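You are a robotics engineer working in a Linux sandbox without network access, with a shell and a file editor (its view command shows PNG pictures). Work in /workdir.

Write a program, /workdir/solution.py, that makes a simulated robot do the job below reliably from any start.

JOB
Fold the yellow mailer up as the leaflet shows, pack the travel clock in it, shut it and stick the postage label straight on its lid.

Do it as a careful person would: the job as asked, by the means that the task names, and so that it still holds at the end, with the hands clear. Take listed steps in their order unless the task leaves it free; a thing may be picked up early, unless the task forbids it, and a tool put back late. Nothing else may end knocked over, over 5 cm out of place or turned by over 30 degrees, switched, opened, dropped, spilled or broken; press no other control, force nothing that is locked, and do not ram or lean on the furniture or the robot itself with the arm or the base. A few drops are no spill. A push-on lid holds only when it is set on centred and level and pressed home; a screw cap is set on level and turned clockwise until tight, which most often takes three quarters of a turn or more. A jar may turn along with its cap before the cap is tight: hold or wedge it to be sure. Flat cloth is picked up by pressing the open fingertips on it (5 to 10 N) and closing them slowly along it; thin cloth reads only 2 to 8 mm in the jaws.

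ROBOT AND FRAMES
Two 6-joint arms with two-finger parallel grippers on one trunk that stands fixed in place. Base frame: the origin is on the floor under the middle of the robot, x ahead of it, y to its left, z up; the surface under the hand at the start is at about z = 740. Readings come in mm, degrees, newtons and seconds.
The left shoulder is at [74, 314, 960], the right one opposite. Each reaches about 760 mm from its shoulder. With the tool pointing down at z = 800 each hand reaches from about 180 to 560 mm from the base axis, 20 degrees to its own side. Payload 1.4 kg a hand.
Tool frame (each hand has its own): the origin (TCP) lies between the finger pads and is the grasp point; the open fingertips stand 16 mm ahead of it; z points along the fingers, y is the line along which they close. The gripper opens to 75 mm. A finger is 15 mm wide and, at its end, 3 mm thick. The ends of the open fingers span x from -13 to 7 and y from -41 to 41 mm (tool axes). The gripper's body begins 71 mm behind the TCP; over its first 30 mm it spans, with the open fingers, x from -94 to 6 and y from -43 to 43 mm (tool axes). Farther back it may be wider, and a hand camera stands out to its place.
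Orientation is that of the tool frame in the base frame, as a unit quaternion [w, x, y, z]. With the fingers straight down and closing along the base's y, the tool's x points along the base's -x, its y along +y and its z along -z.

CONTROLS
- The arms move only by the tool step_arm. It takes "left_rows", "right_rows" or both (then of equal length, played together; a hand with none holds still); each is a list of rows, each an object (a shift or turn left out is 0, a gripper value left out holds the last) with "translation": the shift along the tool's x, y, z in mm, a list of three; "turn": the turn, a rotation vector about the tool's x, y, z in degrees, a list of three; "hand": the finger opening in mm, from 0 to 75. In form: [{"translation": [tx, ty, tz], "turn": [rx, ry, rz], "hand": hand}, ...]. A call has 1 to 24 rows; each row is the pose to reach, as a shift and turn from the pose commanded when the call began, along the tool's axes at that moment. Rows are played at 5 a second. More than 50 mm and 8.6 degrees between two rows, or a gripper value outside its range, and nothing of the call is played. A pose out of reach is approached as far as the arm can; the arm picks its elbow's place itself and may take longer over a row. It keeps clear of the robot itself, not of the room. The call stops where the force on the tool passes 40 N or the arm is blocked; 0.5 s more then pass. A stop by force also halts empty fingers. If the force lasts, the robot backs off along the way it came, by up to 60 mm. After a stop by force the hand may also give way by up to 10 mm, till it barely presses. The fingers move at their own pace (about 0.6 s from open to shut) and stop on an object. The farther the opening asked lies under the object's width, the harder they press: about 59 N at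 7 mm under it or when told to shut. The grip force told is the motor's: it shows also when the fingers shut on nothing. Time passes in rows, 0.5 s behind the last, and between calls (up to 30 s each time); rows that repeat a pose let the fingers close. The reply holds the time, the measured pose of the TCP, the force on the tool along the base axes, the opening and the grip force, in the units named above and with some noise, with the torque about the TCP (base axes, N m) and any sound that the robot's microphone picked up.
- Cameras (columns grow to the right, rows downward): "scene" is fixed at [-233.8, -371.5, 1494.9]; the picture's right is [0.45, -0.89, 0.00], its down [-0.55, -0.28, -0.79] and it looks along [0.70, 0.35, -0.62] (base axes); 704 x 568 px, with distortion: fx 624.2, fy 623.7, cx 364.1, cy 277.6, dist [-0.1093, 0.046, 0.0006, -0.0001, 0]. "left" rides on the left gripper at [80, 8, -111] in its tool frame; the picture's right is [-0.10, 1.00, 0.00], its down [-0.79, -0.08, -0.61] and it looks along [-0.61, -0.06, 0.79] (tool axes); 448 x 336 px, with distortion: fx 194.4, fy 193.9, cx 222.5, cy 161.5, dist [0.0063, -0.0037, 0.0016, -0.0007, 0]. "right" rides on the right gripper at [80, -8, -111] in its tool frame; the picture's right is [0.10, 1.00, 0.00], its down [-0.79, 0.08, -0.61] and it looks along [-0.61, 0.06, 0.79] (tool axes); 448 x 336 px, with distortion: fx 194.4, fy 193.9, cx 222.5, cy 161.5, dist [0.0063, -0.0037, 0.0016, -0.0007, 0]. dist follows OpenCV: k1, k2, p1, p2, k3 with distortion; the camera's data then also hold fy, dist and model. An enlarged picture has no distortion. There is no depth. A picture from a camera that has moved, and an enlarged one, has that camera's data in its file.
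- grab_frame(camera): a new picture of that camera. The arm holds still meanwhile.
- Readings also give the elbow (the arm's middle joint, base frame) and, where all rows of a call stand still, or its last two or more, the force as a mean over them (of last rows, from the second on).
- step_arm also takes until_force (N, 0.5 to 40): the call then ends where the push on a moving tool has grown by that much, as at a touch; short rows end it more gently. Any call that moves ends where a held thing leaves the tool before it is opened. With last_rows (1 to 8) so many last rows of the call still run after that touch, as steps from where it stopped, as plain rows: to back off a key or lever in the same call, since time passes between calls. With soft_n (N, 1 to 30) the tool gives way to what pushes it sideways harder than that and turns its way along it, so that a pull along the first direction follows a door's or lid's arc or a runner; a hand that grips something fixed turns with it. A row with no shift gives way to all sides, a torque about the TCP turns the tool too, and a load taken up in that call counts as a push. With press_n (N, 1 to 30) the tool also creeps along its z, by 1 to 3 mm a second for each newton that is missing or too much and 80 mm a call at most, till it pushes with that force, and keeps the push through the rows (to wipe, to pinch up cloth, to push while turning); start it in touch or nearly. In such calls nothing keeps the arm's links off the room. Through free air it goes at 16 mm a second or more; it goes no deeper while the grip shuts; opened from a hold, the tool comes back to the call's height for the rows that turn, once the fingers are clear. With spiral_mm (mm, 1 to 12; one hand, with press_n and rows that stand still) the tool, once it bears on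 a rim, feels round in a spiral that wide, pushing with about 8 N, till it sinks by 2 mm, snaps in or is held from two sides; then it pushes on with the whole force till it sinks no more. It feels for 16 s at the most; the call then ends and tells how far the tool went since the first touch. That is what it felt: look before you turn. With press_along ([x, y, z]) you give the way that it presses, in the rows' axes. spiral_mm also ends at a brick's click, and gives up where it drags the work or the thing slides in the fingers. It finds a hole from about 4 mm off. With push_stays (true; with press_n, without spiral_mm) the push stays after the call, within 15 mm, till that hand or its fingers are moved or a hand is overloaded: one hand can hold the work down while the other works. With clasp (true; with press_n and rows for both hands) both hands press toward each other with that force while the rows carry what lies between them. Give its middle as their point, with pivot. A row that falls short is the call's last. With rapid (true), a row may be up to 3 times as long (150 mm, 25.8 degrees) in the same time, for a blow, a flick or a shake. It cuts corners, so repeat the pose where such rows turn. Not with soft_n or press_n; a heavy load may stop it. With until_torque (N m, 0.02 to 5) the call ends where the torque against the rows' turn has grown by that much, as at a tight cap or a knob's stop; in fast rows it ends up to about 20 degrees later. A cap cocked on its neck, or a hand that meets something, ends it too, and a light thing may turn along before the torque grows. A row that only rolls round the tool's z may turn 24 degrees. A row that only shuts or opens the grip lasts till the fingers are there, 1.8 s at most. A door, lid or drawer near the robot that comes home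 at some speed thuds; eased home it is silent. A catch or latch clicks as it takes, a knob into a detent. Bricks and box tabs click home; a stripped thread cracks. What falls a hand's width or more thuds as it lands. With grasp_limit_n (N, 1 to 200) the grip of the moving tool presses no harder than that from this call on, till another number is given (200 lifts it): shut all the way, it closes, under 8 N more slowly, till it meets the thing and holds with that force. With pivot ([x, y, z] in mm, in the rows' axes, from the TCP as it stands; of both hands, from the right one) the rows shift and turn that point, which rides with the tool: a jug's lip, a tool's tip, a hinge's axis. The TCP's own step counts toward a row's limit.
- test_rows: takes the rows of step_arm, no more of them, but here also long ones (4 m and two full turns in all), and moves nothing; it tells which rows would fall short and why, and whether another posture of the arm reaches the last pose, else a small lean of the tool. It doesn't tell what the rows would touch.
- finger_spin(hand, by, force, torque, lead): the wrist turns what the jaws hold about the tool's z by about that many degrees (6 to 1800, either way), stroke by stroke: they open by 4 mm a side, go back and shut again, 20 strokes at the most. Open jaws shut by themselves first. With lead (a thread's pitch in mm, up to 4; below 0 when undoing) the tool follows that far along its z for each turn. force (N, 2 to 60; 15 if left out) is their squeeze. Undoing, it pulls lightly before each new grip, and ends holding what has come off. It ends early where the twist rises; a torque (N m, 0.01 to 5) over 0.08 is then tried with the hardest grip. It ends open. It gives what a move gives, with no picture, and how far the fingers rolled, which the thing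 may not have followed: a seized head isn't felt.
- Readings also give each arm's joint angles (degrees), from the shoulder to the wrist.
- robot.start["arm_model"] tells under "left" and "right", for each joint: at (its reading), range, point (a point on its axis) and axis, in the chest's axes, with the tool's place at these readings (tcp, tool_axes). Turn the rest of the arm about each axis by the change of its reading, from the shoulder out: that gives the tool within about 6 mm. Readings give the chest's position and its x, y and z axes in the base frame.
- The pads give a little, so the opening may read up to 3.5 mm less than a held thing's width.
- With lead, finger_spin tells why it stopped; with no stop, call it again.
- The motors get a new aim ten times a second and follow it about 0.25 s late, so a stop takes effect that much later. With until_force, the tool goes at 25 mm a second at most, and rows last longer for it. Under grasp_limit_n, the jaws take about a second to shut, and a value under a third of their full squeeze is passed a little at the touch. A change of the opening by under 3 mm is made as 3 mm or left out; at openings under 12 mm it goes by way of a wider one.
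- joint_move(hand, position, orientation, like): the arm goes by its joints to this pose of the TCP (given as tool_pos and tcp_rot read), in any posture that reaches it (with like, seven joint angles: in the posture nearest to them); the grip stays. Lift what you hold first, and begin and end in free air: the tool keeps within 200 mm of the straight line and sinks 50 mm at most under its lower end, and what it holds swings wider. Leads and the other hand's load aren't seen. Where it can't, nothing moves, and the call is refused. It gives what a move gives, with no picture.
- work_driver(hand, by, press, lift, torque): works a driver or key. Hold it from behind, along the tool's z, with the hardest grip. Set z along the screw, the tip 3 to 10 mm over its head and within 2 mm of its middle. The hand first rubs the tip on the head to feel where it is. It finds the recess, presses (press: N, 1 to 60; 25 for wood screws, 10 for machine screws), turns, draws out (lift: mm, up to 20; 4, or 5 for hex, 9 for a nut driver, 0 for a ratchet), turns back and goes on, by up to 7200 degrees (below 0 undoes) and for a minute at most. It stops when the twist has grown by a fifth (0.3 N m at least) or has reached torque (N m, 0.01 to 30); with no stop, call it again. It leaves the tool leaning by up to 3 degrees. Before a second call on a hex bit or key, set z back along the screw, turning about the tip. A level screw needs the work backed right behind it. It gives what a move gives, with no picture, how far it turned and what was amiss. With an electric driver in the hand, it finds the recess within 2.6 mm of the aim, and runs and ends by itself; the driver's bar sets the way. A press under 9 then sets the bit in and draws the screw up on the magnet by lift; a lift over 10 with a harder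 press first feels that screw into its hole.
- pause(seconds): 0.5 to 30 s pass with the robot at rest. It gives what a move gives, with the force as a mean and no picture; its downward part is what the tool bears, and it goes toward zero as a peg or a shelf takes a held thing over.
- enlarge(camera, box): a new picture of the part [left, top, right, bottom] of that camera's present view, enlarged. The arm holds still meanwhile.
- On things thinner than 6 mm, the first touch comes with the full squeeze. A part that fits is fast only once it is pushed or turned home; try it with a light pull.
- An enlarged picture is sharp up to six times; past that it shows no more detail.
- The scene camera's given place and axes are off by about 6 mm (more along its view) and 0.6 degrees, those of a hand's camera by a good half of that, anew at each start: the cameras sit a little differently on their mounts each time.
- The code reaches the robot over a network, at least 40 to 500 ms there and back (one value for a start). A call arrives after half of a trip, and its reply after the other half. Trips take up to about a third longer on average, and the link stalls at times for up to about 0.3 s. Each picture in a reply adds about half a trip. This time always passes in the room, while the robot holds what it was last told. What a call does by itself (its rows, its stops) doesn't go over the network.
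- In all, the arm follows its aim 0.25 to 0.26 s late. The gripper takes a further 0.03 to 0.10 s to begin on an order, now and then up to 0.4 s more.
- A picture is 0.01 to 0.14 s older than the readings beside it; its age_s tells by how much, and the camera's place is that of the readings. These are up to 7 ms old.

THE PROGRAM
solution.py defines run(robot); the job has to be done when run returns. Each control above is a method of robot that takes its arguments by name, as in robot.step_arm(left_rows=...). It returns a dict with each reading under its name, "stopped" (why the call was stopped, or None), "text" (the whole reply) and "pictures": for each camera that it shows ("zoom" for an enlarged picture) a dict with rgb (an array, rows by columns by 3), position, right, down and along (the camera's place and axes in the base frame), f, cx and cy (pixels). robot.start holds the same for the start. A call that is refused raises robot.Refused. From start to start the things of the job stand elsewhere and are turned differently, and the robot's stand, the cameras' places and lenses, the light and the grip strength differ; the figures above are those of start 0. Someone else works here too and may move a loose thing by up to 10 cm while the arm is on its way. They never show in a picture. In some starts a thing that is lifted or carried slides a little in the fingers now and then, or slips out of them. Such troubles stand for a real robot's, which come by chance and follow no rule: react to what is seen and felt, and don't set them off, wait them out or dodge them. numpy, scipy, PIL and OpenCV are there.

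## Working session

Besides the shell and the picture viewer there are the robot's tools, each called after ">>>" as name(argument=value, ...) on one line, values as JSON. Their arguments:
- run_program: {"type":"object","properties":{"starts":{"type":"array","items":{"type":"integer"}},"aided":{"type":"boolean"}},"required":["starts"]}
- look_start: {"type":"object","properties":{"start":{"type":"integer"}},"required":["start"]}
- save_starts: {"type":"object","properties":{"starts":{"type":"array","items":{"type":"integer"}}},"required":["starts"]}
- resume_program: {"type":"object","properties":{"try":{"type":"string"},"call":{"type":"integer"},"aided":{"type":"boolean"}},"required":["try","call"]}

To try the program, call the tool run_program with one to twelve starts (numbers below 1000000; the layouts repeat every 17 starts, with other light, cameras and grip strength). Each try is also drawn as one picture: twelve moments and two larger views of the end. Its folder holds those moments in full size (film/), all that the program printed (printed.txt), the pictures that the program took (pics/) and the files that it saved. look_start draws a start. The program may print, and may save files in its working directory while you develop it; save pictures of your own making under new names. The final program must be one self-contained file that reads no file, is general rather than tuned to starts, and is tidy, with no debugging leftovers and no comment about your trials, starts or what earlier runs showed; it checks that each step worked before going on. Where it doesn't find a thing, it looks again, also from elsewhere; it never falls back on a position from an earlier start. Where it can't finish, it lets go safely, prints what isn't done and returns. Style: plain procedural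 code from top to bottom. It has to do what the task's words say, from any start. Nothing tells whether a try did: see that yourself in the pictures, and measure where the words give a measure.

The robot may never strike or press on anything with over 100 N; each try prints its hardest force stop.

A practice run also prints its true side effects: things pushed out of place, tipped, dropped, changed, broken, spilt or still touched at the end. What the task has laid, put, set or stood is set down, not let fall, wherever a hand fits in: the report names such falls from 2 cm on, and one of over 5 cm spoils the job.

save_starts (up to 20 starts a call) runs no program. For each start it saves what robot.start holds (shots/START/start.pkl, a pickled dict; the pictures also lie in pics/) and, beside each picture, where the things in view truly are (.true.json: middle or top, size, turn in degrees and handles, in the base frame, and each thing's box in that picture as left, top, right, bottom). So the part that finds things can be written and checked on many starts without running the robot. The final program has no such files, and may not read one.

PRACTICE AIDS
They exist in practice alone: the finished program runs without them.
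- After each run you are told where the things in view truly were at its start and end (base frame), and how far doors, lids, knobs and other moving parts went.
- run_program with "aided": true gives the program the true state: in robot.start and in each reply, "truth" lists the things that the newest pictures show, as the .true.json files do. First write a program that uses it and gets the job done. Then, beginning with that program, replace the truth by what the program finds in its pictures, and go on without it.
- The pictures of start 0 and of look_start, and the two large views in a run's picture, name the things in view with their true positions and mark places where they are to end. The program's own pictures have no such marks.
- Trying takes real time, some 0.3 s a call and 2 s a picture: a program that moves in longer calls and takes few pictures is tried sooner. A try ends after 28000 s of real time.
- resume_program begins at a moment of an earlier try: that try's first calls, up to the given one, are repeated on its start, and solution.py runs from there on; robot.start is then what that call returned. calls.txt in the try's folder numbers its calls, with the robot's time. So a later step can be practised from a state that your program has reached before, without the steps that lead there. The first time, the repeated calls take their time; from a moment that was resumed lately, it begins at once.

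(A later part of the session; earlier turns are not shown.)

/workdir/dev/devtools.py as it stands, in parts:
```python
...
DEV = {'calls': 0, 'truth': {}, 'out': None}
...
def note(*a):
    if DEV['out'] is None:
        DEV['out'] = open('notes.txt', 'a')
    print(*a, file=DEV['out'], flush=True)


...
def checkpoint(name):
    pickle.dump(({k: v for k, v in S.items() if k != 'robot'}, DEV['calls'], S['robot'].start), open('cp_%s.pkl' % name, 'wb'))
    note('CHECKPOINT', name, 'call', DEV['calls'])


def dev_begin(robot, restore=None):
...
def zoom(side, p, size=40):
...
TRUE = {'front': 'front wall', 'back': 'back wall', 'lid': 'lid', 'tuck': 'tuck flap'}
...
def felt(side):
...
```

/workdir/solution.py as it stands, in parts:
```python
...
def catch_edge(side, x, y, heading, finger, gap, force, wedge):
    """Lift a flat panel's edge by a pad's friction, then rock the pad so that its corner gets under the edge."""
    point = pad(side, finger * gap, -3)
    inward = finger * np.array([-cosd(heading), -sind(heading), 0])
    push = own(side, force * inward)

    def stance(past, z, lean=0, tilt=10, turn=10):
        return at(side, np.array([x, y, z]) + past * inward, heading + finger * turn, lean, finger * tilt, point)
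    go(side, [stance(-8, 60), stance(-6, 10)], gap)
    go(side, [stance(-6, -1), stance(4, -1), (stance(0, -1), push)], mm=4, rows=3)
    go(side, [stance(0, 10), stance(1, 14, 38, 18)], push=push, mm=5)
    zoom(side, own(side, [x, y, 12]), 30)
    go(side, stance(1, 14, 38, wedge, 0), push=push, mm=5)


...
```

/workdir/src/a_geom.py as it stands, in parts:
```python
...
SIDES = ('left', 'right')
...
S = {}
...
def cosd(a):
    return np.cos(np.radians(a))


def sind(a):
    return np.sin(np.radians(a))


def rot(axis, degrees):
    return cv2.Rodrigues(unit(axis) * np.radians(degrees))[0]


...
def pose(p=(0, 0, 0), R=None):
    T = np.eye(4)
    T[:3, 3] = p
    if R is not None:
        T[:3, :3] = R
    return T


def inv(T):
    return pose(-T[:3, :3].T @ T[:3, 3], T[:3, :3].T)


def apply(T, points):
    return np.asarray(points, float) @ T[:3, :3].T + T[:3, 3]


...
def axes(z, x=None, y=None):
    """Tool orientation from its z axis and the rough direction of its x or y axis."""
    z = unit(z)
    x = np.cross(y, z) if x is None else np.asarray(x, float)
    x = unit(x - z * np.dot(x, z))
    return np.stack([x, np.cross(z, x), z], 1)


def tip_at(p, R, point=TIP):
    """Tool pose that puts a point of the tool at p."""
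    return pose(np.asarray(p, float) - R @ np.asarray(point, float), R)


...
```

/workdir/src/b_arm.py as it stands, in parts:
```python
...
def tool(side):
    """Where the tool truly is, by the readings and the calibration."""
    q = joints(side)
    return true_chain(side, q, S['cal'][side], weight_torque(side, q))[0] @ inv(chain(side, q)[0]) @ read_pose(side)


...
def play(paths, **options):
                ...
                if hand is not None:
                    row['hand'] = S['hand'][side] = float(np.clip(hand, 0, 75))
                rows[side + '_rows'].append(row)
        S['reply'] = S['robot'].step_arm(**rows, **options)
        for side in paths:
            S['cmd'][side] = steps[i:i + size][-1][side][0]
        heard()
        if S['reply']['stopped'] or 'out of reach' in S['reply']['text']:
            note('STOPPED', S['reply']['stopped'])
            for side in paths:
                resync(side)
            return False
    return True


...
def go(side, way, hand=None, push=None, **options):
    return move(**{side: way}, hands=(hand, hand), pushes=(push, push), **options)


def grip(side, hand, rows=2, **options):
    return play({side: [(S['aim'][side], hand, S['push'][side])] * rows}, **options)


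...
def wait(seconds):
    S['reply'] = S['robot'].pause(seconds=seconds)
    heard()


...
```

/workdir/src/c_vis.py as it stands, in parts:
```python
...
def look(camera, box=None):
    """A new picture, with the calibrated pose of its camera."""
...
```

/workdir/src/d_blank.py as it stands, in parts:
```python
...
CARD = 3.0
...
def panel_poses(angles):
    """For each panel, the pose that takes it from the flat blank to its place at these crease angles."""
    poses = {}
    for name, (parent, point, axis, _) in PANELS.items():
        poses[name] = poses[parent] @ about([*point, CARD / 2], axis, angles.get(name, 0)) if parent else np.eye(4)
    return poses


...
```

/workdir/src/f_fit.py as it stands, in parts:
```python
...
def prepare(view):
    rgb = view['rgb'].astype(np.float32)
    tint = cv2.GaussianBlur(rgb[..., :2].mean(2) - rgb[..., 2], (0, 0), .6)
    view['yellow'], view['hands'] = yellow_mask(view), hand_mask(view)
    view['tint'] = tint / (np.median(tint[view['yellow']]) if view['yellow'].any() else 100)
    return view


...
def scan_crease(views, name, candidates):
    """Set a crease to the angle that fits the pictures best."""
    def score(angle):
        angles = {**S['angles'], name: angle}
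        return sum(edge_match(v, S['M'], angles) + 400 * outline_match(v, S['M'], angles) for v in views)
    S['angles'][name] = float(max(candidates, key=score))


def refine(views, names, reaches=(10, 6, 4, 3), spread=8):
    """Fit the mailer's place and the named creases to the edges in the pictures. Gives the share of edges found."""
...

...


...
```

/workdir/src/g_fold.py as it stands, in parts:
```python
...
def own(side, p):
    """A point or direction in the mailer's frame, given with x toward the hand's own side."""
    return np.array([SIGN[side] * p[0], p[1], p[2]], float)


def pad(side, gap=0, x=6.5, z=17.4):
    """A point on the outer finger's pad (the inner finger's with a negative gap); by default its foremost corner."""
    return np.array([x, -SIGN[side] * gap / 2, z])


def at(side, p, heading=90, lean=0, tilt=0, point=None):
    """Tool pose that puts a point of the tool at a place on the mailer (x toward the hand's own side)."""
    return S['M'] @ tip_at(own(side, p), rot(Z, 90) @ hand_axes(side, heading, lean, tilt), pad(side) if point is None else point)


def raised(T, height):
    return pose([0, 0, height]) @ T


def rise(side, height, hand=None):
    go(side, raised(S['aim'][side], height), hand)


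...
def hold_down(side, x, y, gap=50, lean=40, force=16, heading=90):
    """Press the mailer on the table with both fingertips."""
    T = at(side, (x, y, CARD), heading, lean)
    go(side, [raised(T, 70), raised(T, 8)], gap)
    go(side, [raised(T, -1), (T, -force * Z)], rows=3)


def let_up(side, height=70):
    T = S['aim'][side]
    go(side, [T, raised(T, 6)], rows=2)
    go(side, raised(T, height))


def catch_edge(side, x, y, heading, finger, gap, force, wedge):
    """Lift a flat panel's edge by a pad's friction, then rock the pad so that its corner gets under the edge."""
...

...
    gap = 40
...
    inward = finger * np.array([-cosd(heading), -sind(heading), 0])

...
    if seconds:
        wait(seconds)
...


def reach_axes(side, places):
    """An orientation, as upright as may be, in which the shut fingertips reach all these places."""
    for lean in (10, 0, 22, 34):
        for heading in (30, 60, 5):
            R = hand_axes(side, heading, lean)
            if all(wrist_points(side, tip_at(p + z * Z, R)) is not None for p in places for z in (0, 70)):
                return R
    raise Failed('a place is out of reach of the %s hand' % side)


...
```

View /workdir/pics/m.png

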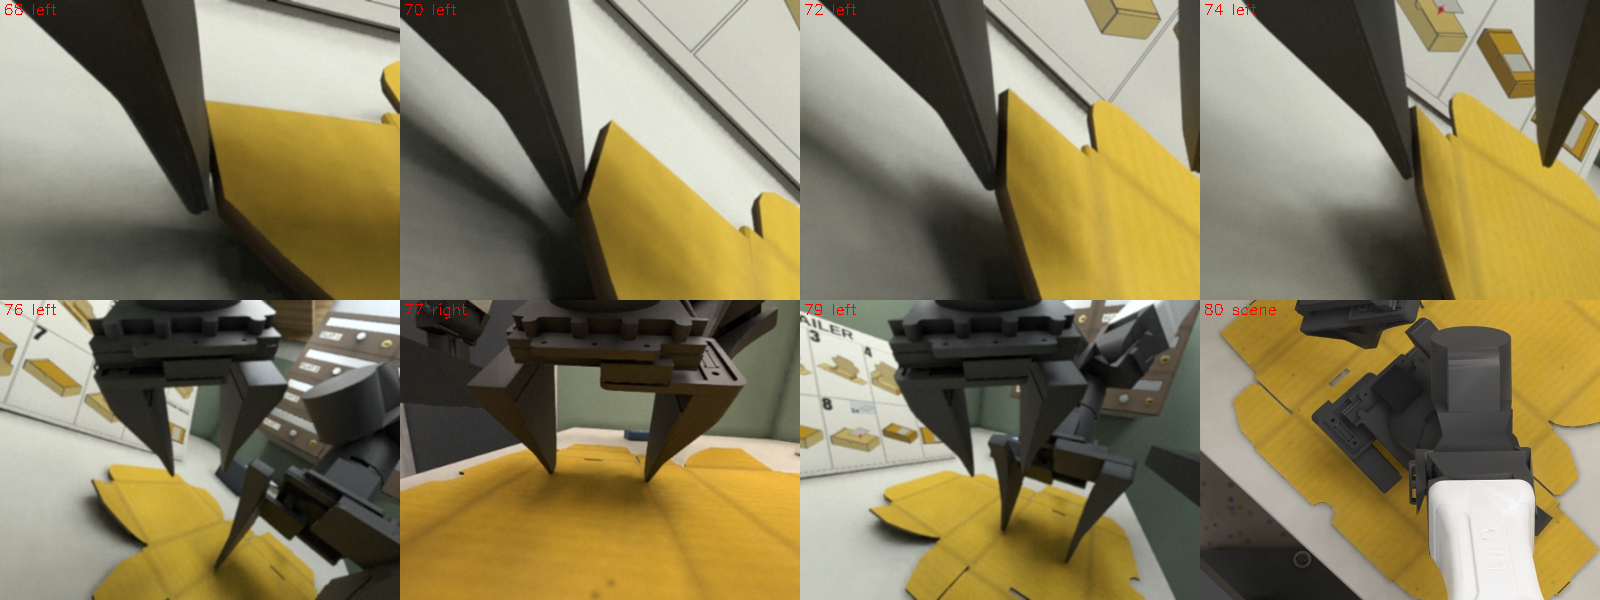

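```bash
cd /workdir; python3 - <<'EOF'
s=open('src/g_fold.py').read()
s=s.replace('''    zoom(side, own(side, [x, y, 12]), 30)
''','')
s=s.replace('''def reach_axes(''','''def turn_up(side, x, y, heading, finger, length, force, top, seconds=0, wedge=32):
    """Catch a flat panel at its free edge, turn it up about its crease and let it spring back."""
    gap = 40
    catch_edge(side, x, y, heading, finger, gap, 1.3 * force + .8, wedge)
    inward = finger * np.array([-cosd(heading), -sind(heading), 0])

    def stance(a, load=1):
        out, along = sind(a) * Z - cosd(a) * inward, cosd(a) * Z + sind(a) * inward
        p = np.array([x, y, CARD / 2]) + length * inward + (length - np.interp(a, [45, 85], [0, 6])) * out - 2 * along
        push = np.interp(a, [0, 130], [.75, 1.3]) * along - np.interp(a, [20, 45, 85], [.9, .7, 0]) * out
        tilt = finger * np.interp(a, [50, 95, 130], [wedge, 0, -10])
        return at(side, p, heading, 38, tilt, pad(side, finger * gap, -3)), own(side, load * force * push)
    go(side, [stance(a) for a in np.linspace(30, top, int(top / 12))], mm=6)
    if seconds:
        wait(seconds)
    go(side, [stance(a * top, load) for a, load in ((.85, .6), (.7, .3), (.55, 0), (.35, 0))], rows=2)
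    go(side, pose(S['M'][:3, :3] @ own(side, -14 * inward)) @ S['aim'][side])


def reach_axes(''')
open('src/g_fold.py','w').write(s)
s=open('src/f_fit.py').read()
s+='''def survey(ranges, sides=SIDES):
    """Look at the mailer and bring its place and the given creases (name: range of angles) up to date."""
    views = [prepare(look(side)) for side in sides]
    for name, (low, high) in ranges.items():
        scan_crease(views, name, np.arange(low, high + 1, 4))
    return refine(views, list(ranges))


def on_panel(name, x, y, z=CARD / 2, angles=None):
    """The frame of a panel at a point of it, in the base frame."""
    return S['M'] @ panel_poses({**S['angles'], **(angles or {})})[name] @ pose([x, y, z])


'''
open('src/f_fit.py','w').write(s)
EOF
cat > dev/x.py <<'EOF'
def run(robot):
    dev_begin(robot,('027_start8','placed'))
    DEV['strict']=1
    go('left',at('left',(130,130,80),10,0,10))
    hold_down('right',-45,155,60,40,14)
    DEV['point']={'left':pad('left',40)}
    turn_up('left',116.8,163,0,1,40.2,2.4,90)
    rise('left',50)
    let_up('right',30)
    hold_down('right',-10,5,75,40,14)
    survey({'left wing':(0,80)})
    checkpoint('wing')
    def handle(a,x,w=S['angles'].get('left wing',45)):
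        return on_panel('left wing',-x,160,angles={'back':a,'left wing':w})@tip_at([0,0,0],rot(Z,10)@axes(X,x=-Y))
    go('left',[handle(0,135),handle(0,92)],22,mm=20)
    grip('left',0)
    zoom('left',[-100,155,20],50)
    go('left',[(handle(a,92),2*np.array([0,-sind(a),cosd(a)])) for a in (15,30,45,58)],mm=15)
    wait(3)
    go('left',[handle(a,92) for a in (45,30)],mm=15)
    grip('left',22)
    go('left',handle(30,150))
    let_up('right',30)
    hold_down('right',184,0,70,22,25)
    survey({'back':(0,60),'lid':(-8,20),'left wing':(20,70)})
    checkpoint('lid')
    def behind(a,x,f=0,r=105,t=72):
        b=min(a,110)
        n=np.array([cosd(t),sind(t)*sind(b),sind(t)*cosd(b)])
        return at('left',(x,51.5+r*cosd(a)+4*sind(a),r*sind(a)-4*cosd(a)),np.degrees(np.arctan2(n[1],n[0])),35,np.degrees(np.arcsin(n[2]))),f*np.array([0,-sind(a),cosd(a)])
    go('left',[behind(30,140),behind(17,130),behind(17,52)],0,mm=25)
    look('left')
    go('left',[behind(a,52,np.interp(a,[30,60,135],[0,1.8,2.4])) for a in (30,45,60,75,90)],mm=15)
    look('left')
    go('left',[behind(a,52,np.interp(a,[30,60,135],[0,1.8,2.4])) for a in (105,120,135,147)],mm=15)
    look('left'); look('right')
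    wait(8)
    go('left',[behind(a,52,np.interp(a,[80,135],[0,2])) for a in (135,120,105,90,70)],mm=15)
    go('left',[behind(70,170)])
    look('left')
    checkpoint('back')
EOF
./dry; ./mk
```

```text
run:5 hold_down:33 !hands=1
run:5 hold_down:34 !hands=12
run:7 turn_up:60 catch_edge:51 !hands=0
run:7 turn_up:60 catch_edge:52 !hands=0
run:7 turn_up:60 catch_edge:53 !hands=0
run:7 turn_up:69 !hands=1
run:7 turn_up:72 !hands=0
run:31 !lshort=-9
run:33 !lshort=-4
seconds 61.4
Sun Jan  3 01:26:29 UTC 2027
```

```bash
cd /workdir; sed -i "s/hold_down('right',-45,155,60,40,14)/hold_down('right',15,155,60,40,14)/; s/b=min(a,110)/b=min(a,90)/" dev/x.py; ./dry; ./mk
```

```text
run:7 turn_up:69 !hands=4
run:7 turn_up:72 !hands=13
run:31 !lshort=-9
run:33 !lshort=-4
seconds 61.2
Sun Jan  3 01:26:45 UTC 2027
```

>>> resume_program(try="027_start8", call=61, aided=true)

```text
start 8: the program crashed; ended at 115 s after 18 calls; force stops 0; side effects: lp mailer is still touched; picture: runs/029_start8/film.png
truly, at the start (base frame, mm): yellow mailer middle [394.0, 2.0, 741.0], turned -104.0 degrees; travel clock middle [454.0, 381.0, 752.0], turned -168.0 degrees; yellow mailer inside top [398.0, 1.0, 743.0], turned -104.0 degrees; postage label middle [493.0, -245.0, 815.0], turned -107.0 degrees; yellow mailer right inner wall middle [353.0, -159.0, 741.0], turned to 0.0 degrees (shut 90.0, open 0.0); yellow mailer right wall top middle [360.0, -134.0, 741.0], turned to 0.0 degrees (shut 90.0, open 0.0); yellow mailer right front ear middle [296.0, -84.0, 741.0], turned to -0.0 degrees (shut 90.0, open 0.0); yellow mailer right outer wall middle [367.0, -107.0, 741.0], turned to -0.0 degrees (shut 90.0, open 0.0); yellow mailer right back ear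 middle [440.0, -120.0, 741.0], turned to 0.0 degrees (shut 90.0, open 0.0); yellow mailer front wall middle [321.0, 20.0, 741.0], turned to 0.0 degrees (shut 90.0, open 0.0); yellow mailer back wall middle [467.0, -17.0, 741.0], turned to -0.0 degrees (shut 90.0, open 0.0); yellow mailer right lid wing middle [517.0, -126.0, 741.0], turned to 0.0 degrees (shut 90.0, open 0.0); label feeder middle [532.0, -257.0, 777.0], turned -107.0 degrees; yellow mailer lid middle [539.0, -35.0, 741.0], turned to -0.0 degrees (shut 90.0, open 0.0); yellow mailer left front ear middle [348.0, 124.0, 741.0], turned to -0.0 degrees (shut 90.0, open 0.0); yellow mailer left outer wall middle [422.0, 111.0, 741.0], turned to -0.0 degrees (shut 90.0, open 0.0)
truly, at the end (base frame, mm): yellow mailer middle [357.0, 57.0, 741.0], turned -91.0 degrees; travel clock middle [454.0, 381.0, 752.0], turned -168.0 degrees; yellow mailer inside top [361.0, 56.0, 743.0], turned -91.0 degrees; postage label middle [493.0, -245.0, 815.0], turned -107.0 degrees; yellow mailer left lid wing middle [510.0, 147.0, 742.0], turned to 0.0 degrees (shut 90.0, open 0.0); yellow mailer back wall middle [433.0, 55.0, 741.0], turned to -0.0 degrees (shut 90.0, open 0.0); yellow mailer front wall middle [282.0, 58.0, 742.0], turned to 0.0 degrees (shut 90.0, open 0.0); yellow mailer left back ear middle [434.0, 162.0, 742.0], turned to 0.0 degrees (shut 90.0, open 0.0); yellow mailer left outer wall middle [360.0, 169.0, 742.0], turned to 0.0 degrees (shut 90.0, open 0.0); yellow mailer right outer wall middle [354.0, -56.0, 742.0], turned to 0.0 degrees (shut 90.0, open 0.0); yellow mailer left front ear middle [286.0, 165.0, 742.0], turned to 0.0 degrees (shut 90.0, open 0.0); yellow mailer right back ear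 middle [428.0, -52.0, 742.0], turned to 0.0 degrees (shut 90.0, open 0.0); yellow mailer left wall top middle [360.0, 196.0, 742.0], turned to 0.1 degrees (shut 90.0, open 0.0); yellow mailer right front ear middle [280.0, -49.0, 742.0], turned to 0.0 degrees (shut 90.0, open 0.0); yellow mailer right wall top middle [353.0, -83.0, 742.0], turned to 0.2 degrees (shut 90.0, open 0.0); yellow mailer lid middle [506.0, 53.0, 742.0], turned to 0.0 degrees (shut 90.0, open 0.0)
truly, parts that move: yellow mailer right inner wall turns from 90 (shut) to 0 (open) degrees: 0 at the start, 0 to 0 on the way, -0 at the end; yellow mailer right wall top turns from 90 (shut) to 0 (open) degrees: 0 at the start, 0 to 0.2 on the way, 0.2 at the end; yellow mailer right front ear turns from 90 (shut) to 0 (open) degrees: -0 at the start, -0 to -0 on the way, 0 at the end; yellow mailer right outer wall turns from 90 (shut) to 0 (open) degrees: -0 at the start, -0 to -0 on the way, 0 at the end; yellow mailer right back ear turns from 90 (shut) to 0 (open) degrees: 0 at the start, 0 to 0 on the way, 0 at the end; yellow mailer front wall turns from 90 (shut) to 0 (open) degrees: 0 at the start, 0 to 0 on the way, 0 at the end; yellow mailer back wall turns from 90 (shut) to 0 (open) degrees: -0 at the start, -0 to -0 on the way, -0 at the end; yellow mailer right lid wing turns from 90 (shut) to 0 (open) degrees: 0 at the start, 0 to 0 on the way, 0 at the end
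stopped
```

```bash
cd /workdir; ./nt; ./show - all 60-999 4 400
```

```text
runs/029_start8
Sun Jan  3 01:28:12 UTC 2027
#62 t86 L(-129.8 137.4 82.3) e(-0.7 0.9 1.0) f(0.0 -0.2 -0) o75.1 R(213.4 32.4 140.8) e(0.1 2.6 -0.6) f(0.0 -0.1 0) o75.1  M 356 56 742 y-92 t0 |  
#63 t89 R(10.3 153.9 13.4) e(-0.7 -1.1 -2.8) f(0.9 -0.5 1) o60.0  |  
#64 t91 R(12.1 151.8 5.1) e(1.1 -3.2 -3.2) f(-0.2 0.0 -13) o60.0  M 357 56 742 y-91 t0 |  
#65 t92 L(-124.2 156.0 10.3) e(0.2 2.3 0.3) f(0.1 0.3 -0) o40.0  |  
#66 t94 L(-116.2 154.8 0.9) e(2.2 1.2 1.9) f(3.9 0.1 -1) o40.3  |  
#67 t97 L(-95.6 153.6 12.2) e(19.8 -1.8 3.7) f(0.2 0.2 0) o40.0  |  
#68 t98 L(-92.5 150.2 11.7) e(20.2 -5.4 2.7) f(-0.6 -0.6 1) o40.0  |  
#69 t102 L(-68.1 159.9 33.1) e(10.2 4.4 3.2) f(1.0 -0.6 0) o40.0  |  !hands=4
#70 t104 L(-109.6 154.0 13.2) e(-0.8 -1.5 -2.6) f(-0.2 -0.4 1) o40.0  |  !hands=13
#71 t104 L(-124.3 153.2 11.9) e(-1.5 -2.3 -3.9) f(-0.3 -0.5 1) o40.0  |  
#72 t105 L(-123.2 158.5 66.0) e(-0.4 3.0 0.2) f(-0.3 -0.6 1) o40.0  |  
#73 t107 R(9.4 153.1 11.1) e(-1.5 -1.9 -3.2) f(1.2 -0.2 1) o60.0  |  
#74 t108 R(9.3 154.3 37.9) e(-1.6 -0.7 -0.3) f(0.2 0.2 0) o60.0  |  
#75 t110 R(-14.8 1.0 14.3) e(-0.8 -4.0 -2.0) f(0.7 -0.1 1) o75.1  |  
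#76 t112 R(-11.3 0.7 6.1) e(2.7 -4.3 -2.2) f(-0.7 0.2 -14) o75.1  M 357 57 741 y-91 t0 |  
  fit 0.80/203 d(-2.0 -3.7 -0.4) lw=-2/0
CHECKPOINT wing call 78
#79 t115 L(-131.8 153.4 21.9) e(-42.8 -0.5 40.7) f(-37.1 -312.0 -107) o22.0 R(-9.3 4.3 5.9) e(2.8 -4.3 -2.4) f(-0.6 0.1 -14) o75.1  |  !ltable=-48 !lclock=0 !lshort=-11 left hand out of reach, approac
stopped
```

View /workdir/pics/m.png

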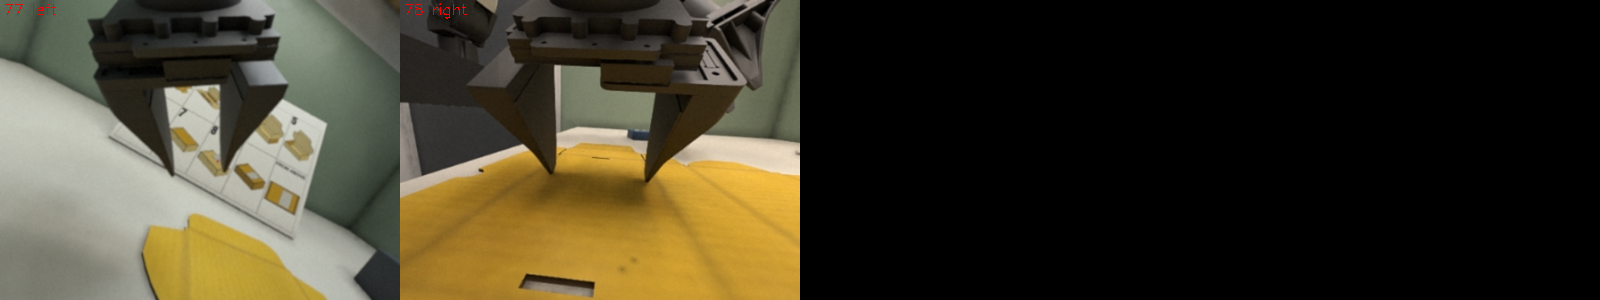

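```bash
cd /workdir; cat > dev/t.py <<'EOF'
def ang(n):
    t=DEV['truth'].get('yellow mailer '+TRUE[n])
    return t['now'] if t else np.nan
def trial(side,name,x,y,heading,finger,force,tilt,turn,down,l0=0):
    gap=40
    inward = finger * np.array([-cosd(heading), -sind(heading), 0])
    push = own(side, force * inward)
    def stance(past, z, lean, tilt, turn):
        T=at(side, np.array([x, y, 0]) + past * inward, heading + finger * turn, lean, finger * tilt, pad(side, finger * gap, 6.5))
        return raised(T,z)
    o='%s f%d tilt%d turn%d down%d l%d:'%(name,force,tilt,turn,down,l0)
    def log():
        p=own(side,apply(inv(S['M'])@tool(side),pad(side,finger*gap)))-[x,y,0]
        f=own(side,felt(side))
        return ' [%.1f in%.1f z%.1f f%.1f,%.0f]'%(ang(name),p@inward,p[2],f@inward,f[2])
    go(side,[stance(-8,20,l0,tilt,turn),stance(-6,8,l0,tilt,turn)],gap)
    go(side,[stance(-6,-1,l0,tilt,turn),stance(3,-1,l0,tilt,turn),(stance(-1,0,l0,tilt,turn),push-down*Z)],mm=4,rows=2); o+=log()
    go(side,(stance(-1,0,20,tilt,turn),push-down*Z)); o+=log()
    go(side,(stance(-1,0,42,tilt,turn),push-down*Z)); o+=log()
    go(side,(stance(2,0,42,30,-5),push)); o+=log()
    go(side,(stance(3,5,42,30,-5),push+2*Z),rows=2); o+=log()
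    note(o)
    go(side,[stance(-3,5,42,30,-5),stance(-12,6,42,30,-5)],rows=2)
def run(robot):
    global heard
    dev_begin(robot,('027_start8','placed'))
    heard=lambda:None
    hold_down('left',30,10,60,40,25)
    survey({})
    go('right',at('right',(40,-110,60),80,0,-10))
    for a in ((6,10,10,2),(6,10,10,0),(9,10,10,2),(4,10,10,2),(6,20,10,2),(6,2,10,2),(6,10,20,2),(6,10,4,2),(6,10,10,2,-10),(6,10,10,5)):
        trial('right','front',40,-99.6,90,-1,*a)
    survey({})
EOF
./mk t
```

```text
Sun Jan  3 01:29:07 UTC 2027
```

>>> resume_program(try="027_start8", call=61, aided=true)

```text
start 8: the program ran to its end; ended at 179 s after 77 calls; force stops 0; side effects: lp mailer is still touched; picture: runs/030_start8/film.png
truly, at the start (base frame, mm): yellow mailer middle [394.0, 2.0, 741.0], turned -104.0 degrees; travel clock middle [454.0, 381.0, 752.0], turned -168.0 degrees; yellow mailer inside top [398.0, 1.0, 743.0], turned -104.0 degrees; postage label middle [493.0, -245.0, 815.0], turned -107.0 degrees; yellow mailer right inner wall middle [353.0, -159.0, 741.0], turned to 0.0 degrees (shut 90.0, open 0.0); yellow mailer right wall top middle [360.0, -134.0, 741.0], turned to 0.0 degrees (shut 90.0, open 0.0); yellow mailer right front ear middle [296.0, -84.0, 741.0], turned to -0.0 degrees (shut 90.0, open 0.0); yellow mailer right outer wall middle [367.0, -107.0, 741.0], turned to -0.0 degrees (shut 90.0, open 0.0); yellow mailer right back ear middle [440.0, -120.0, 741.0], turned to 0.0 degrees (shut 90.0, open 0.0); yellow mailer front wall middle [321.0, 20.0, 741.0], turned to 0.0 degrees (shut 90.0, open 0.0); yellow mailer back wall middle [467.0, -17.0, 741.0], turned to -0.0 degrees (shut 90.0, open 0.0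); yellow mailer right lid wing middle [517.0, -126.0, 741.0], turned to 0.0 degrees (shut 90.0, open 0.0); label feeder middle [532.0, -257.0, 777.0], turned -107.0 degrees; yellow mailer lid middle [539.0, -35.0, 741.0], turned to -0.0 degrees (shut 90.0, open 0.0); yellow mailer left front ear middle [348.0, 124.0, 741.0], turned to -0.0 degrees (shut 90.0, open 0.0); yellow mailer left outer wall middle [422.0, 111.0, 741.0], turned to -0.0 degrees (shut 90.0, open 0.0)
truly, at the end (base frame, mm): yellow mailer middle [362.0, 59.0, 741.0], turned -89.0 degrees; travel clock middle [454.0, 381.0, 752.0], turned -168.0 degrees; yellow mailer inside top [366.0, 59.0, 743.0], turned -89.0 degrees; postage label middle [493.0, -245.0, 815.0], turned -107.0 degrees; yellow mailer front wall middle [287.0, 57.0, 742.0], turned to 0.8 degrees (shut 90.0, open 0.0); yellow mailer right front ear middle [291.0, -50.0, 742.0], turned to 0.0 degrees (shut 90.0, open 0.0); yellow mailer back wall middle [438.0, 60.0, 742.0], turned to 0.0 degrees (shut 90.0, open 0.0); yellow mailer left outer wall middle [360.0, 171.0, 742.0], turned to 0.1 degrees (shut 90.0, open 0.0); yellow mailer left back ear middle [434.0, 167.0, 742.0], turned to 0.1 degrees (shut 90.0, open 0.0); yellow mailer left wall top middle [360.0, 198.0, 742.0], turned to 0.1 degrees (shut 90.0, open 0.0); yellow mailer left front ear middle [286.0, 164.0, 742.0], turned to 0.0 degrees (shut 90.0, open 0.0); yellow mailer right outer wall middle [365.0, -54.0, 742.0], turned to 0.1 degrees (shut 90.0, open 0.0); yellow mailer left inner wall middle [359.0, 225.0, 742.0], turned to -0.0 degrees (shut 90.0, open 0.0); yellow mailer right wall top middle [365.0, -81.0, 742.0], turned to 0.2 degrees (shut 90.0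, open 0.0); yellow mailer lid middle [512.0, 62.0, 742.0], turned to -0.0 degrees (shut 90.0, open 0.0); yellow mailer left lid wing middle [511.0, 156.0, 742.0], turned to 0.0 degrees (shut 90.0, open 0.0)
truly, parts that move: yellow mailer right inner wall turns from 90 (shut) to 0 (open) degrees: 0 at the start, 0 to 0 on the way, -0 at the end; yellow mailer right wall top turns from 90 (shut) to 0 (open) degrees: 0 at the start, 0 to 0.2 on the way, 0.2 at the end; yellow mailer right front ear turns from 90 (shut) to 0 (open) degrees: -0 at the start, -0 to -0 on the way, 0 at the end; yellow mailer right outer wall turns from 90 (shut) to 0 (open) degrees: -0 at the start, -0 to 0.1 on the way, 0.1 at the end; yellow mailer right back ear turns from 90 (shut) to 0 (open) degrees: 0 at the start, 0 to 0.1 on the way, 0.1 at the end; yellow mailer front wall turns from 90 (shut) to 0 (open) degrees: 0 at the start, 0 to 4.5 on the way, 0.8 at the end; yellow mailer back wall turns from 90 (shut) to 0 (open) degrees: -0 at the start, -0 to -0 on the way, 0 at the end; yellow mailer right lid wing turns from 90 (shut) to 0 (open) degrees: 0 at the start, 0 to 0 on the way, 0 at the end
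```

```bash
cd /workdir; ./nt
```

```text
runs/030_start8
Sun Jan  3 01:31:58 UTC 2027
  fit 0.69/237 d(0.5 -2.7 0.9) 
STOPPED None
STOPPED None
front f6 tilt10 turn10 down2 l0: [0.0 in-25.6 z49.0 f0.4,-1] [0.0 in14.0 z7.8 f2.8,-1] [-0.0 in29.2 z5.0 f-1.1,4] [-0.0 in33.1 z12.8 f-1.0,2] [-0.0 in38.8 z30.0 f1.4,-1]
STOPPED None
STOPPED None
STOPPED None
front f6 tilt10 turn10 down0 l0: [0.0 in-10.9 z16.6 f0.4,-1] [-0.0 in11.8 z5.5 f3.6,-1] [-0.0 in38.7 z11.8 f-3.4,6] [-0.0 in34.3 z13.7 f-1.5,1] [-0.0 in41.2 z31.0 f0.4,-1]
STOPPED None
STOPPED None
STOPPED None
front f9 tilt10 turn10 down2 l0: [-0.0 in-8.7 z15.5 f0.5,-1] [-0.0 in15.2 z5.4 f5.9,-3] [-0.0 in51.2 z10.5 f-2.0,4] [-0.0 in50.5 z22.2 f-0.7,0] [-0.0 in56.4 z38.8 f0.9,-1]
STOPPED None
STOPPED None
STOPPED None
front f4 tilt10 turn10 down2 l0: [0.0 in-8.2 z15.0 f0.5,-1] [-0.0 in3.1 z2.3 f3.8,-3] [0.0 in3.0 z1.6 f3.3,-2] [0.7 in3.2 z2.9 f5.0,-3] [0.8 in20.5 z17.4 f3.9,-1]
STOPPED None
STOPPED None
front f6 tilt20 turn10 down2 l0: [0.7 in1.7 z3.8 f0.3,-1] [1.6 in12.2 z3.3 f1.4,2] [1.1 in12.1 z2.5 f-4.7,11] [1.5 in12.5 z3.0 f-1.4,7] [4.5 in13.5 z6.6 f-2.4,11]
STOPPED None
STOPPED None
STOPPED None
front f6 tilt2 turn10 down2 l0: [1.2 in-7.3 z17.4 f0.3,-1] [-0.0 in0.4 z1.6 f5.2,-2] [-0.0 in11.7 z1.7 f4.4,-2] [1.0 in12.1 z3.3 f4.1,0] [0.6 in33.6 z24.6 f2.7,-1]
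STOPPED None
STOPPED None
STOPPED None
front f6 tilt10 turn20 down2 l0: [0.6 in-10.4 z16.8 f0.5,-1] [0.6 in3.3 z2.7 f4.9,-3] [-0.0 in11.3 z1.9 f1.8,2] [0.6 in12.0 z3.3 f1.5,4] [0.7 in36.3 z24.3 f0.1,2]
STOPPED None
STOPPED None
STOPPED None
front f6 tilt10 turn4 down2 l0: [0.7 in-11.3 z16.4 f0.2,-1] [-0.0 in19.9 z4.9 f2.3,-2] [-0.0 in32.0 z4.9 f-0.8,2] [-0.0 in33.6 z12.6 f-0.9,1] [0.0 in39.7 z29.9 f0.9,-1]
STOPPED None
STOPPED None
STOPPED None
front f6 tilt10 turn10 down2 l-10: [0.0 in-9.5 z15.0 f0.4,-1] [-0.0 in11.5 z2.6 f3.5,-2] [0.0 in11.6 z1.6 f3.0,2] [0.9 in12.0 z3.3 f2.8,2] [0.7 in34.0 z23.4 f0.6,2]
STOPPED None
STOPPED None
STOPPED None
front f6 tilt10 turn10 down5 l0: [0.7 in-10.3 z16.7 f0.5,-1] [0.7 in7.3 z1.9 f5.2,-6] [0.7 in7.8 z0.5 f5.5,-7] [0.8 in12.1 z3.3 f5.5,-3] [0.8 in17.9 z11.5 f4.1,0]
STOPPED None
  fit 0.53/287 d(-9.9 2.1 2.1) 
```

```bash
cd /workdir; sed -n 62,72p runs/030_start8/calls.txt | cut -c1-300; sed -i "s/note('STOPPED', S\['reply'\]\['stopped'\])/note('STOPPED', S['reply']['stopped'], S['reply']['text'].partition('as the arm can: ')[2].split('\\\\n')[0])/" src/b_arm.py; grep -n STOPPED src/b_arm.py; sed -i 's/^tool=lambda/felt=lambda s:np.zeros(3)\ntool=lambda/' dry;  ./dry t | cut -c1-100 | head -12
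```

```text
62 86.1 s step_arm
63 87.8 s step_arm
64 87.9 s grab_frame
65 88.0 s grab_frame
66 90.1 s step_arm
67 91.4 s step_arm
68 92.2 s step_arm
69 93.4 s step_arm
70 94.5 s step_arm
71 95.9 s step_arm
72 96.9 s step_arm
160:            note('STOPPED', S['reply']['stopped'], S['reply']['text'].partition('as the arm can: ')[2].split('\n')[0])
run:30 !hands=3
run:32 trial:16 !hands=1
run:32 trial:17 !hands=1
run:32 trial:18 !hands=1
run:32 trial:19 !hands=4
run:32 trial:20 !rslab=159
run:32 trial:21 !rslab=160
front f6 tilt10 turn10 down2 l0: [nan in-1.0 z0.0 f0.0,0] [nan in-1.0 z-0.0 f0.0,0] [nan in-1.0 z0.0
run:32 trial:23 !rslab=148
run:32 trial:16 !rslab=156 !hands=1
run:32 trial:17 !hands=1
run:32 trial:18 !hands=1
```

View /workdir/runs/030_start8/film.png

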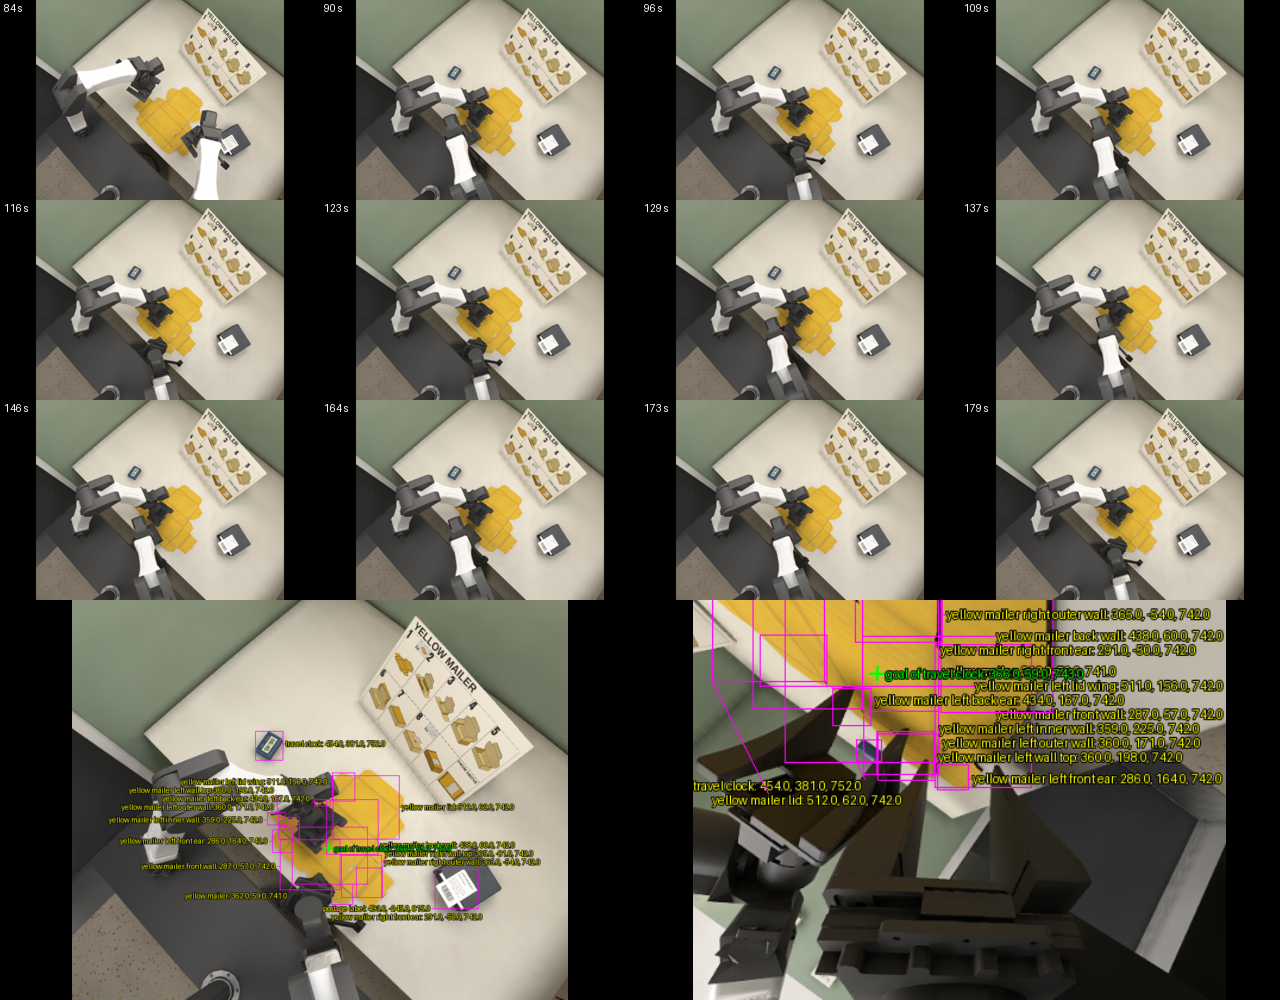

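```bash
cd /workdir; python3 - <<'EOF'
s=open('dev/t.py').read()
a=s.index("    hold_down('left',30")
s=s[:a]+'''    go('left',at('left',(130,130,80),10,0,10))
    hold_down('right',25,155,70,40,25)
    survey({})
    for a in ((6,10,10,2),(6,10,10,0),(4,10,10,2),(6,20,10,2),(6,2,10,2),(6,10,20,2),(6,10,4,2),(6,10,10,5),(9,10,10,2)):
        trial('left','left wing',116.8,154,0,1,*a)
    survey({})
'''
open('dev/t.py','w').write(s)
EOF
./dry t | grep -v nan | head; ./mk t
```

```text
seconds 114.8
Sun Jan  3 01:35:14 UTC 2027
```

>>> resume_program(try="027_start8", call=61, aided=true)

```text
start 8: the program ran to its end; ended at 186 s after 70 calls; force stops 0; side effects: lp mailer lid is still touched; picture: runs/031_start8/film.png
truly, at the start (base frame, mm): yellow mailer middle [394.0, 2.0, 741.0], turned -104.0 degrees; travel clock middle [454.0, 381.0, 752.0], turned -168.0 degrees; yellow mailer inside top [398.0, 1.0, 743.0], turned -104.0 degrees; postage label middle [493.0, -245.0, 815.0], turned -107.0 degrees; yellow mailer right inner wall middle [353.0, -159.0, 741.0], turned to 0.0 degrees (shut 90.0, open 0.0); yellow mailer right wall top middle [360.0, -134.0, 741.0], turned to 0.0 degrees (shut 90.0, open 0.0); yellow mailer right front ear middle [296.0, -84.0, 741.0], turned to -0.0 degrees (shut 90.0, open 0.0); yellow mailer right outer wall middle [367.0, -107.0, 741.0], turned to -0.0 degrees (shut 90.0, open 0.0); yellow mailer right back ear middle [440.0, -120.0, 741.0], turned to 0.0 degrees (shut 90.0, open 0.0); yellow mailer front wall middle [321.0, 20.0, 741.0], turned to 0.0 degrees (shut 90.0, open 0.0); yellow mailer back wall middle [467.0, -17.0, 741.0], turned to -0.0 degrees (shut 90.0, open 0.0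); yellow mailer right lid wing middle [517.0, -126.0, 741.0], turned to 0.0 degrees (shut 90.0, open 0.0); label feeder middle [532.0, -257.0, 777.0], turned -107.0 degrees; yellow mailer lid middle [539.0, -35.0, 741.0], turned to -0.0 degrees (shut 90.0, open 0.0); yellow mailer left front ear middle [348.0, 124.0, 741.0], turned to -0.0 degrees (shut 90.0, open 0.0); yellow mailer left outer wall middle [422.0, 111.0, 741.0], turned to -0.0 degrees (shut 90.0, open 0.0)
truly, at the end (base frame, mm): yellow mailer middle [356.0, 56.0, 742.0], turned -92.0 degrees; travel clock middle [454.0, 381.0, 752.0], turned -168.0 degrees; yellow mailer inside top [360.0, 56.0, 743.0], turned -92.0 degrees; postage label middle [493.0, -245.0, 815.0], turned -107.0 degrees; yellow mailer left lid wing middle [509.0, 143.0, 751.0], turned to 35.0 degrees (shut 90.0, open 0.0); yellow mailer lid middle [506.0, 52.0, 741.0], turned to 0.0 degrees (shut 90.0, open 0.0); yellow mailer right lid wing middle [504.0, -42.0, 742.0], turned to 0.1 degrees (shut 90.0, open 0.0); yellow mailer tuck flap middle [576.0, 50.0, 741.0], turned to 0.1 degrees (shut 90.0, open 0.0); yellow mailer left back ear middle [433.0, 161.0, 742.0], turned to 0.0 degrees (shut 90.0, open 0.0); yellow mailer back wall middle [432.0, 54.0, 741.0], turned to -0.0 degrees (shut 90.0, open 0.0); yellow mailer right back ear middle [428.0, -53.0, 742.0], turned to 0.1 degrees (shut 90.0, open 0.0); yellow mailer left outer wall middle [359.0, 168.0, 742.0], turned to -0.0 degrees (shut 90.0, open 0.0); yellow mailer left wall top middle [360.0, 196.0, 742.0], turned to 0.1 degrees (shut 90.0, open 0.0); yellow mailer left inner wall middle [361.0, 222.0, 742.0], turned to -0.0 degrees (shut 90.0, open 0.0);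 yellow mailer right outer wall middle [353.0, -56.0, 742.0], turned to 0.0 degrees (shut 90.0, open 0.0); yellow mailer right wall top middle [353.0, -84.0, 742.0], turned to 0.2 degrees (shut 90.0, open 0.0)
truly, parts that move: yellow mailer right inner wall turns from 90 (shut) to 0 (open) degrees: 0 at the start, 0 to 0 on the way, -0 at the end; yellow mailer right wall top turns from 90 (shut) to 0 (open) degrees: 0 at the start, 0 to 0.2 on the way, 0.2 at the end; yellow mailer right front ear turns from 90 (shut) to 0 (open) degrees: -0 at the start, -0 to -0 on the way, 0 at the end; yellow mailer right outer wall turns from 90 (shut) to 0 (open) degrees: -0 at the start, -0 to -0 on the way, 0 at the end; yellow mailer right back ear turns from 90 (shut) to 0 (open) degrees: 0 at the start, 0 to 0.1 on the way, 0.1 at the end; yellow mailer front wall turns from 90 (shut) to 0 (open) degrees: 0 at the start, 0 to 0 on the way, 0 at the end; yellow mailer back wall turns from 90 (shut) to 0 (open) degrees: -0 at the start, -0 to -0 on the way, -0 at the end; yellow mailer right lid wing turns from 90 (shut) to 0 (open) degrees: 0 at the start, 0 to 0.1 on the way, 0.1 at the end
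```

```bash
cd /workdir; ./nt
```

```text
runs/031_start8
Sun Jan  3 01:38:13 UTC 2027
  fit 0.50/245 d(-2.4 -1.3 -0.3) 
left wing f6 tilt10 turn10 down2 l0: [0.1 in3.6 z0.4 f5.5,-2] [6.4 in3.6 z1.2 f5.4,-2] [1.5 in4.9 z0.2 f5.1,-1] [2.8 in4.6 z1.7 f5.8,0] [11.5 in5.7 z8.0 f6.1,2]
left wing f6 tilt10 turn10 down0 l0: [0.0 in3.2 z1.7 f5.6,-0] [6.1 in3.8 z1.5 f5.4,-1] [10.5 in5.3 z1.0 f5.2,-1] [10.7 in7.6 z1.6 f5.7,-1] [17.5 in8.9 z7.1 f5.3,1]
left wing f4 tilt10 turn10 down2 l0: [1.7 in2.1 z0.8 f3.8,-2] [7.8 in2.5 z0.8 f3.9,-3] [4.6 in3.4 z0.1 f3.6,-2] [5.2 in4.8 z0.6 f3.5,-0] [11.9 in5.5 z6.7 f3.6,1]
left wing f6 tilt20 turn10 down2 l0: [3.8 in3.6 z1.6 f5.6,-2] [10.2 in5.3 z1.5 f5.3,-2] [15.8 in7.3 z1.1 f3.9,-0] [16.7 in10.3 z1.7 f3.7,1] [30.3 in14.2 z11.5 f4.9,1]
left wing f6 tilt2 turn10 down2 l0: [7.5 in3.3 z2.0 f5.6,-2] [13.2 in4.2 z1.0 f5.2,-3] [18.6 in5.7 z0.7 f5.0,-3] [21.0 in11.9 z3.0 f4.5,-0] [30.4 in14.8 z10.4 f4.5,1]
left wing f6 tilt10 turn20 down2 l0: [12.1 in1.4 z1.1 f5.8,-2] [20.3 in4.2 z1.0 f5.5,-2] [26.6 in7.7 z0.8 f3.9,1] [31.7 in18.1 z5.0 f2.3,1] [51.2 in26.5 z16.4 f2.4,1]
left wing f6 tilt10 turn4 down2 l0: [25.4 in9.2 z2.5 f4.7,-3] [34.5 in14.5 z1.3 f3.4,-1] [44.0 in19.1 z1.7 f1.8,1] [42.5 in26.4 z4.4 f1.1,1] [52.5 in30.4 z11.5 f0.7,3]
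left wing f6 tilt10 turn10 down5 l0: [23.8 in6.1 z-0.1 f5.1,-5] [26.8 in8.3 z0.6 f4.9,-5] [27.5 in9.8 z-0.5 f4.6,-5] [37.5 in22.2 z4.4 f2.3,1] [50.8 in28.7 z12.4 f1.5,1]
left wing f9 tilt10 turn10 down2 l0: [26.4 in9.7 z3.4 f7.8,-3] [50.3 in20.7 z8.5 f6.4,-3] [72.7 in35.5 z10.7 f2.1,0] [57.2 in35.9 z7.9 f2.1,2] [58.4 in36.1 z10.3 f1.4,4]
  fit 0.30/203 d(-1.2 -1.2 -0.7) 
```

```bash
cd /workdir; cat > dev/t.py <<'EOF'
def ang(n):
    t=DEV['truth'].get('yellow mailer '+TRUE[n])
    return t['now'] if t else np.nan
def trial(side,name,x,y,heading,finger,force,keys):
    gap=40
    inward = finger * np.array([-cosd(heading), -sind(heading), 0])
    push = own(side, force * inward)
    def stance(past, z, lean, tilt, turn):
        T=at(side, np.array([x, y, 0]) + past * inward, heading + finger * turn, lean, finger * tilt, pad(side, finger * gap, 6.5))
        return raised(T,z)
    o='f%d %s:'%(force,str(keys).replace(' ',''))
    def log():
        p=own(side,apply(inv(S['M'])@tool(side),pad(side,finger*gap)))-[x,y,0]
        return ' [%.1f in%.1f z%.1f]'%(ang(name),p@inward,p[2])
    k=keys[0]
    go(side,[stance(-8,15,*k),stance(-6,6,*k)],gap)
    go(side,[stance(-6,-1,*k),stance(3,-1,*k),(stance(0,0,*k),push-2*Z)],mm=4,rows=2); o+=log()
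    go(side,(stance(0,0,*keys[1]),push)); o+=log()
    go(side,(stance(1,0,*keys[2]),push)); o+=log()
    go(side,(stance(3,0,keys[2][0],35,-5),push)); o+=log()
    note(o)
    go(side,[stance(-3,1,38,30,-5),stance(-12,3,38,30,-5)],rows=2)
def run(robot):
    global heard
    dev_begin(robot,('027_start8','placed'))
    heard=lambda:None
    go('left',at('left',(130,130,80),10,0,10))
    hold_down('right',25,155,70,40,25)
    for f in (6,4):
      for a in (((0,10,10),(20,10,10),(35,30,0)),((0,20,10),(20,20,10),(35,30,5)),((0,15,10),(20,25,10),(35,40,10)),((0,20,5),(20,20,5),(35,30,5)),((0,30,10),(20,30,10),(35,35,10)),((0,20,20),(20,30,20),(35,40,15)),((10,20,20),(25,30,15),(42,35,10))):
        trial('left','left wing',117.5,154,0,1,f,a)
EOF
./dry t | grep -v nan | head; ./mk t
```

```text
seconds 150.0
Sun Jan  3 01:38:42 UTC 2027
```

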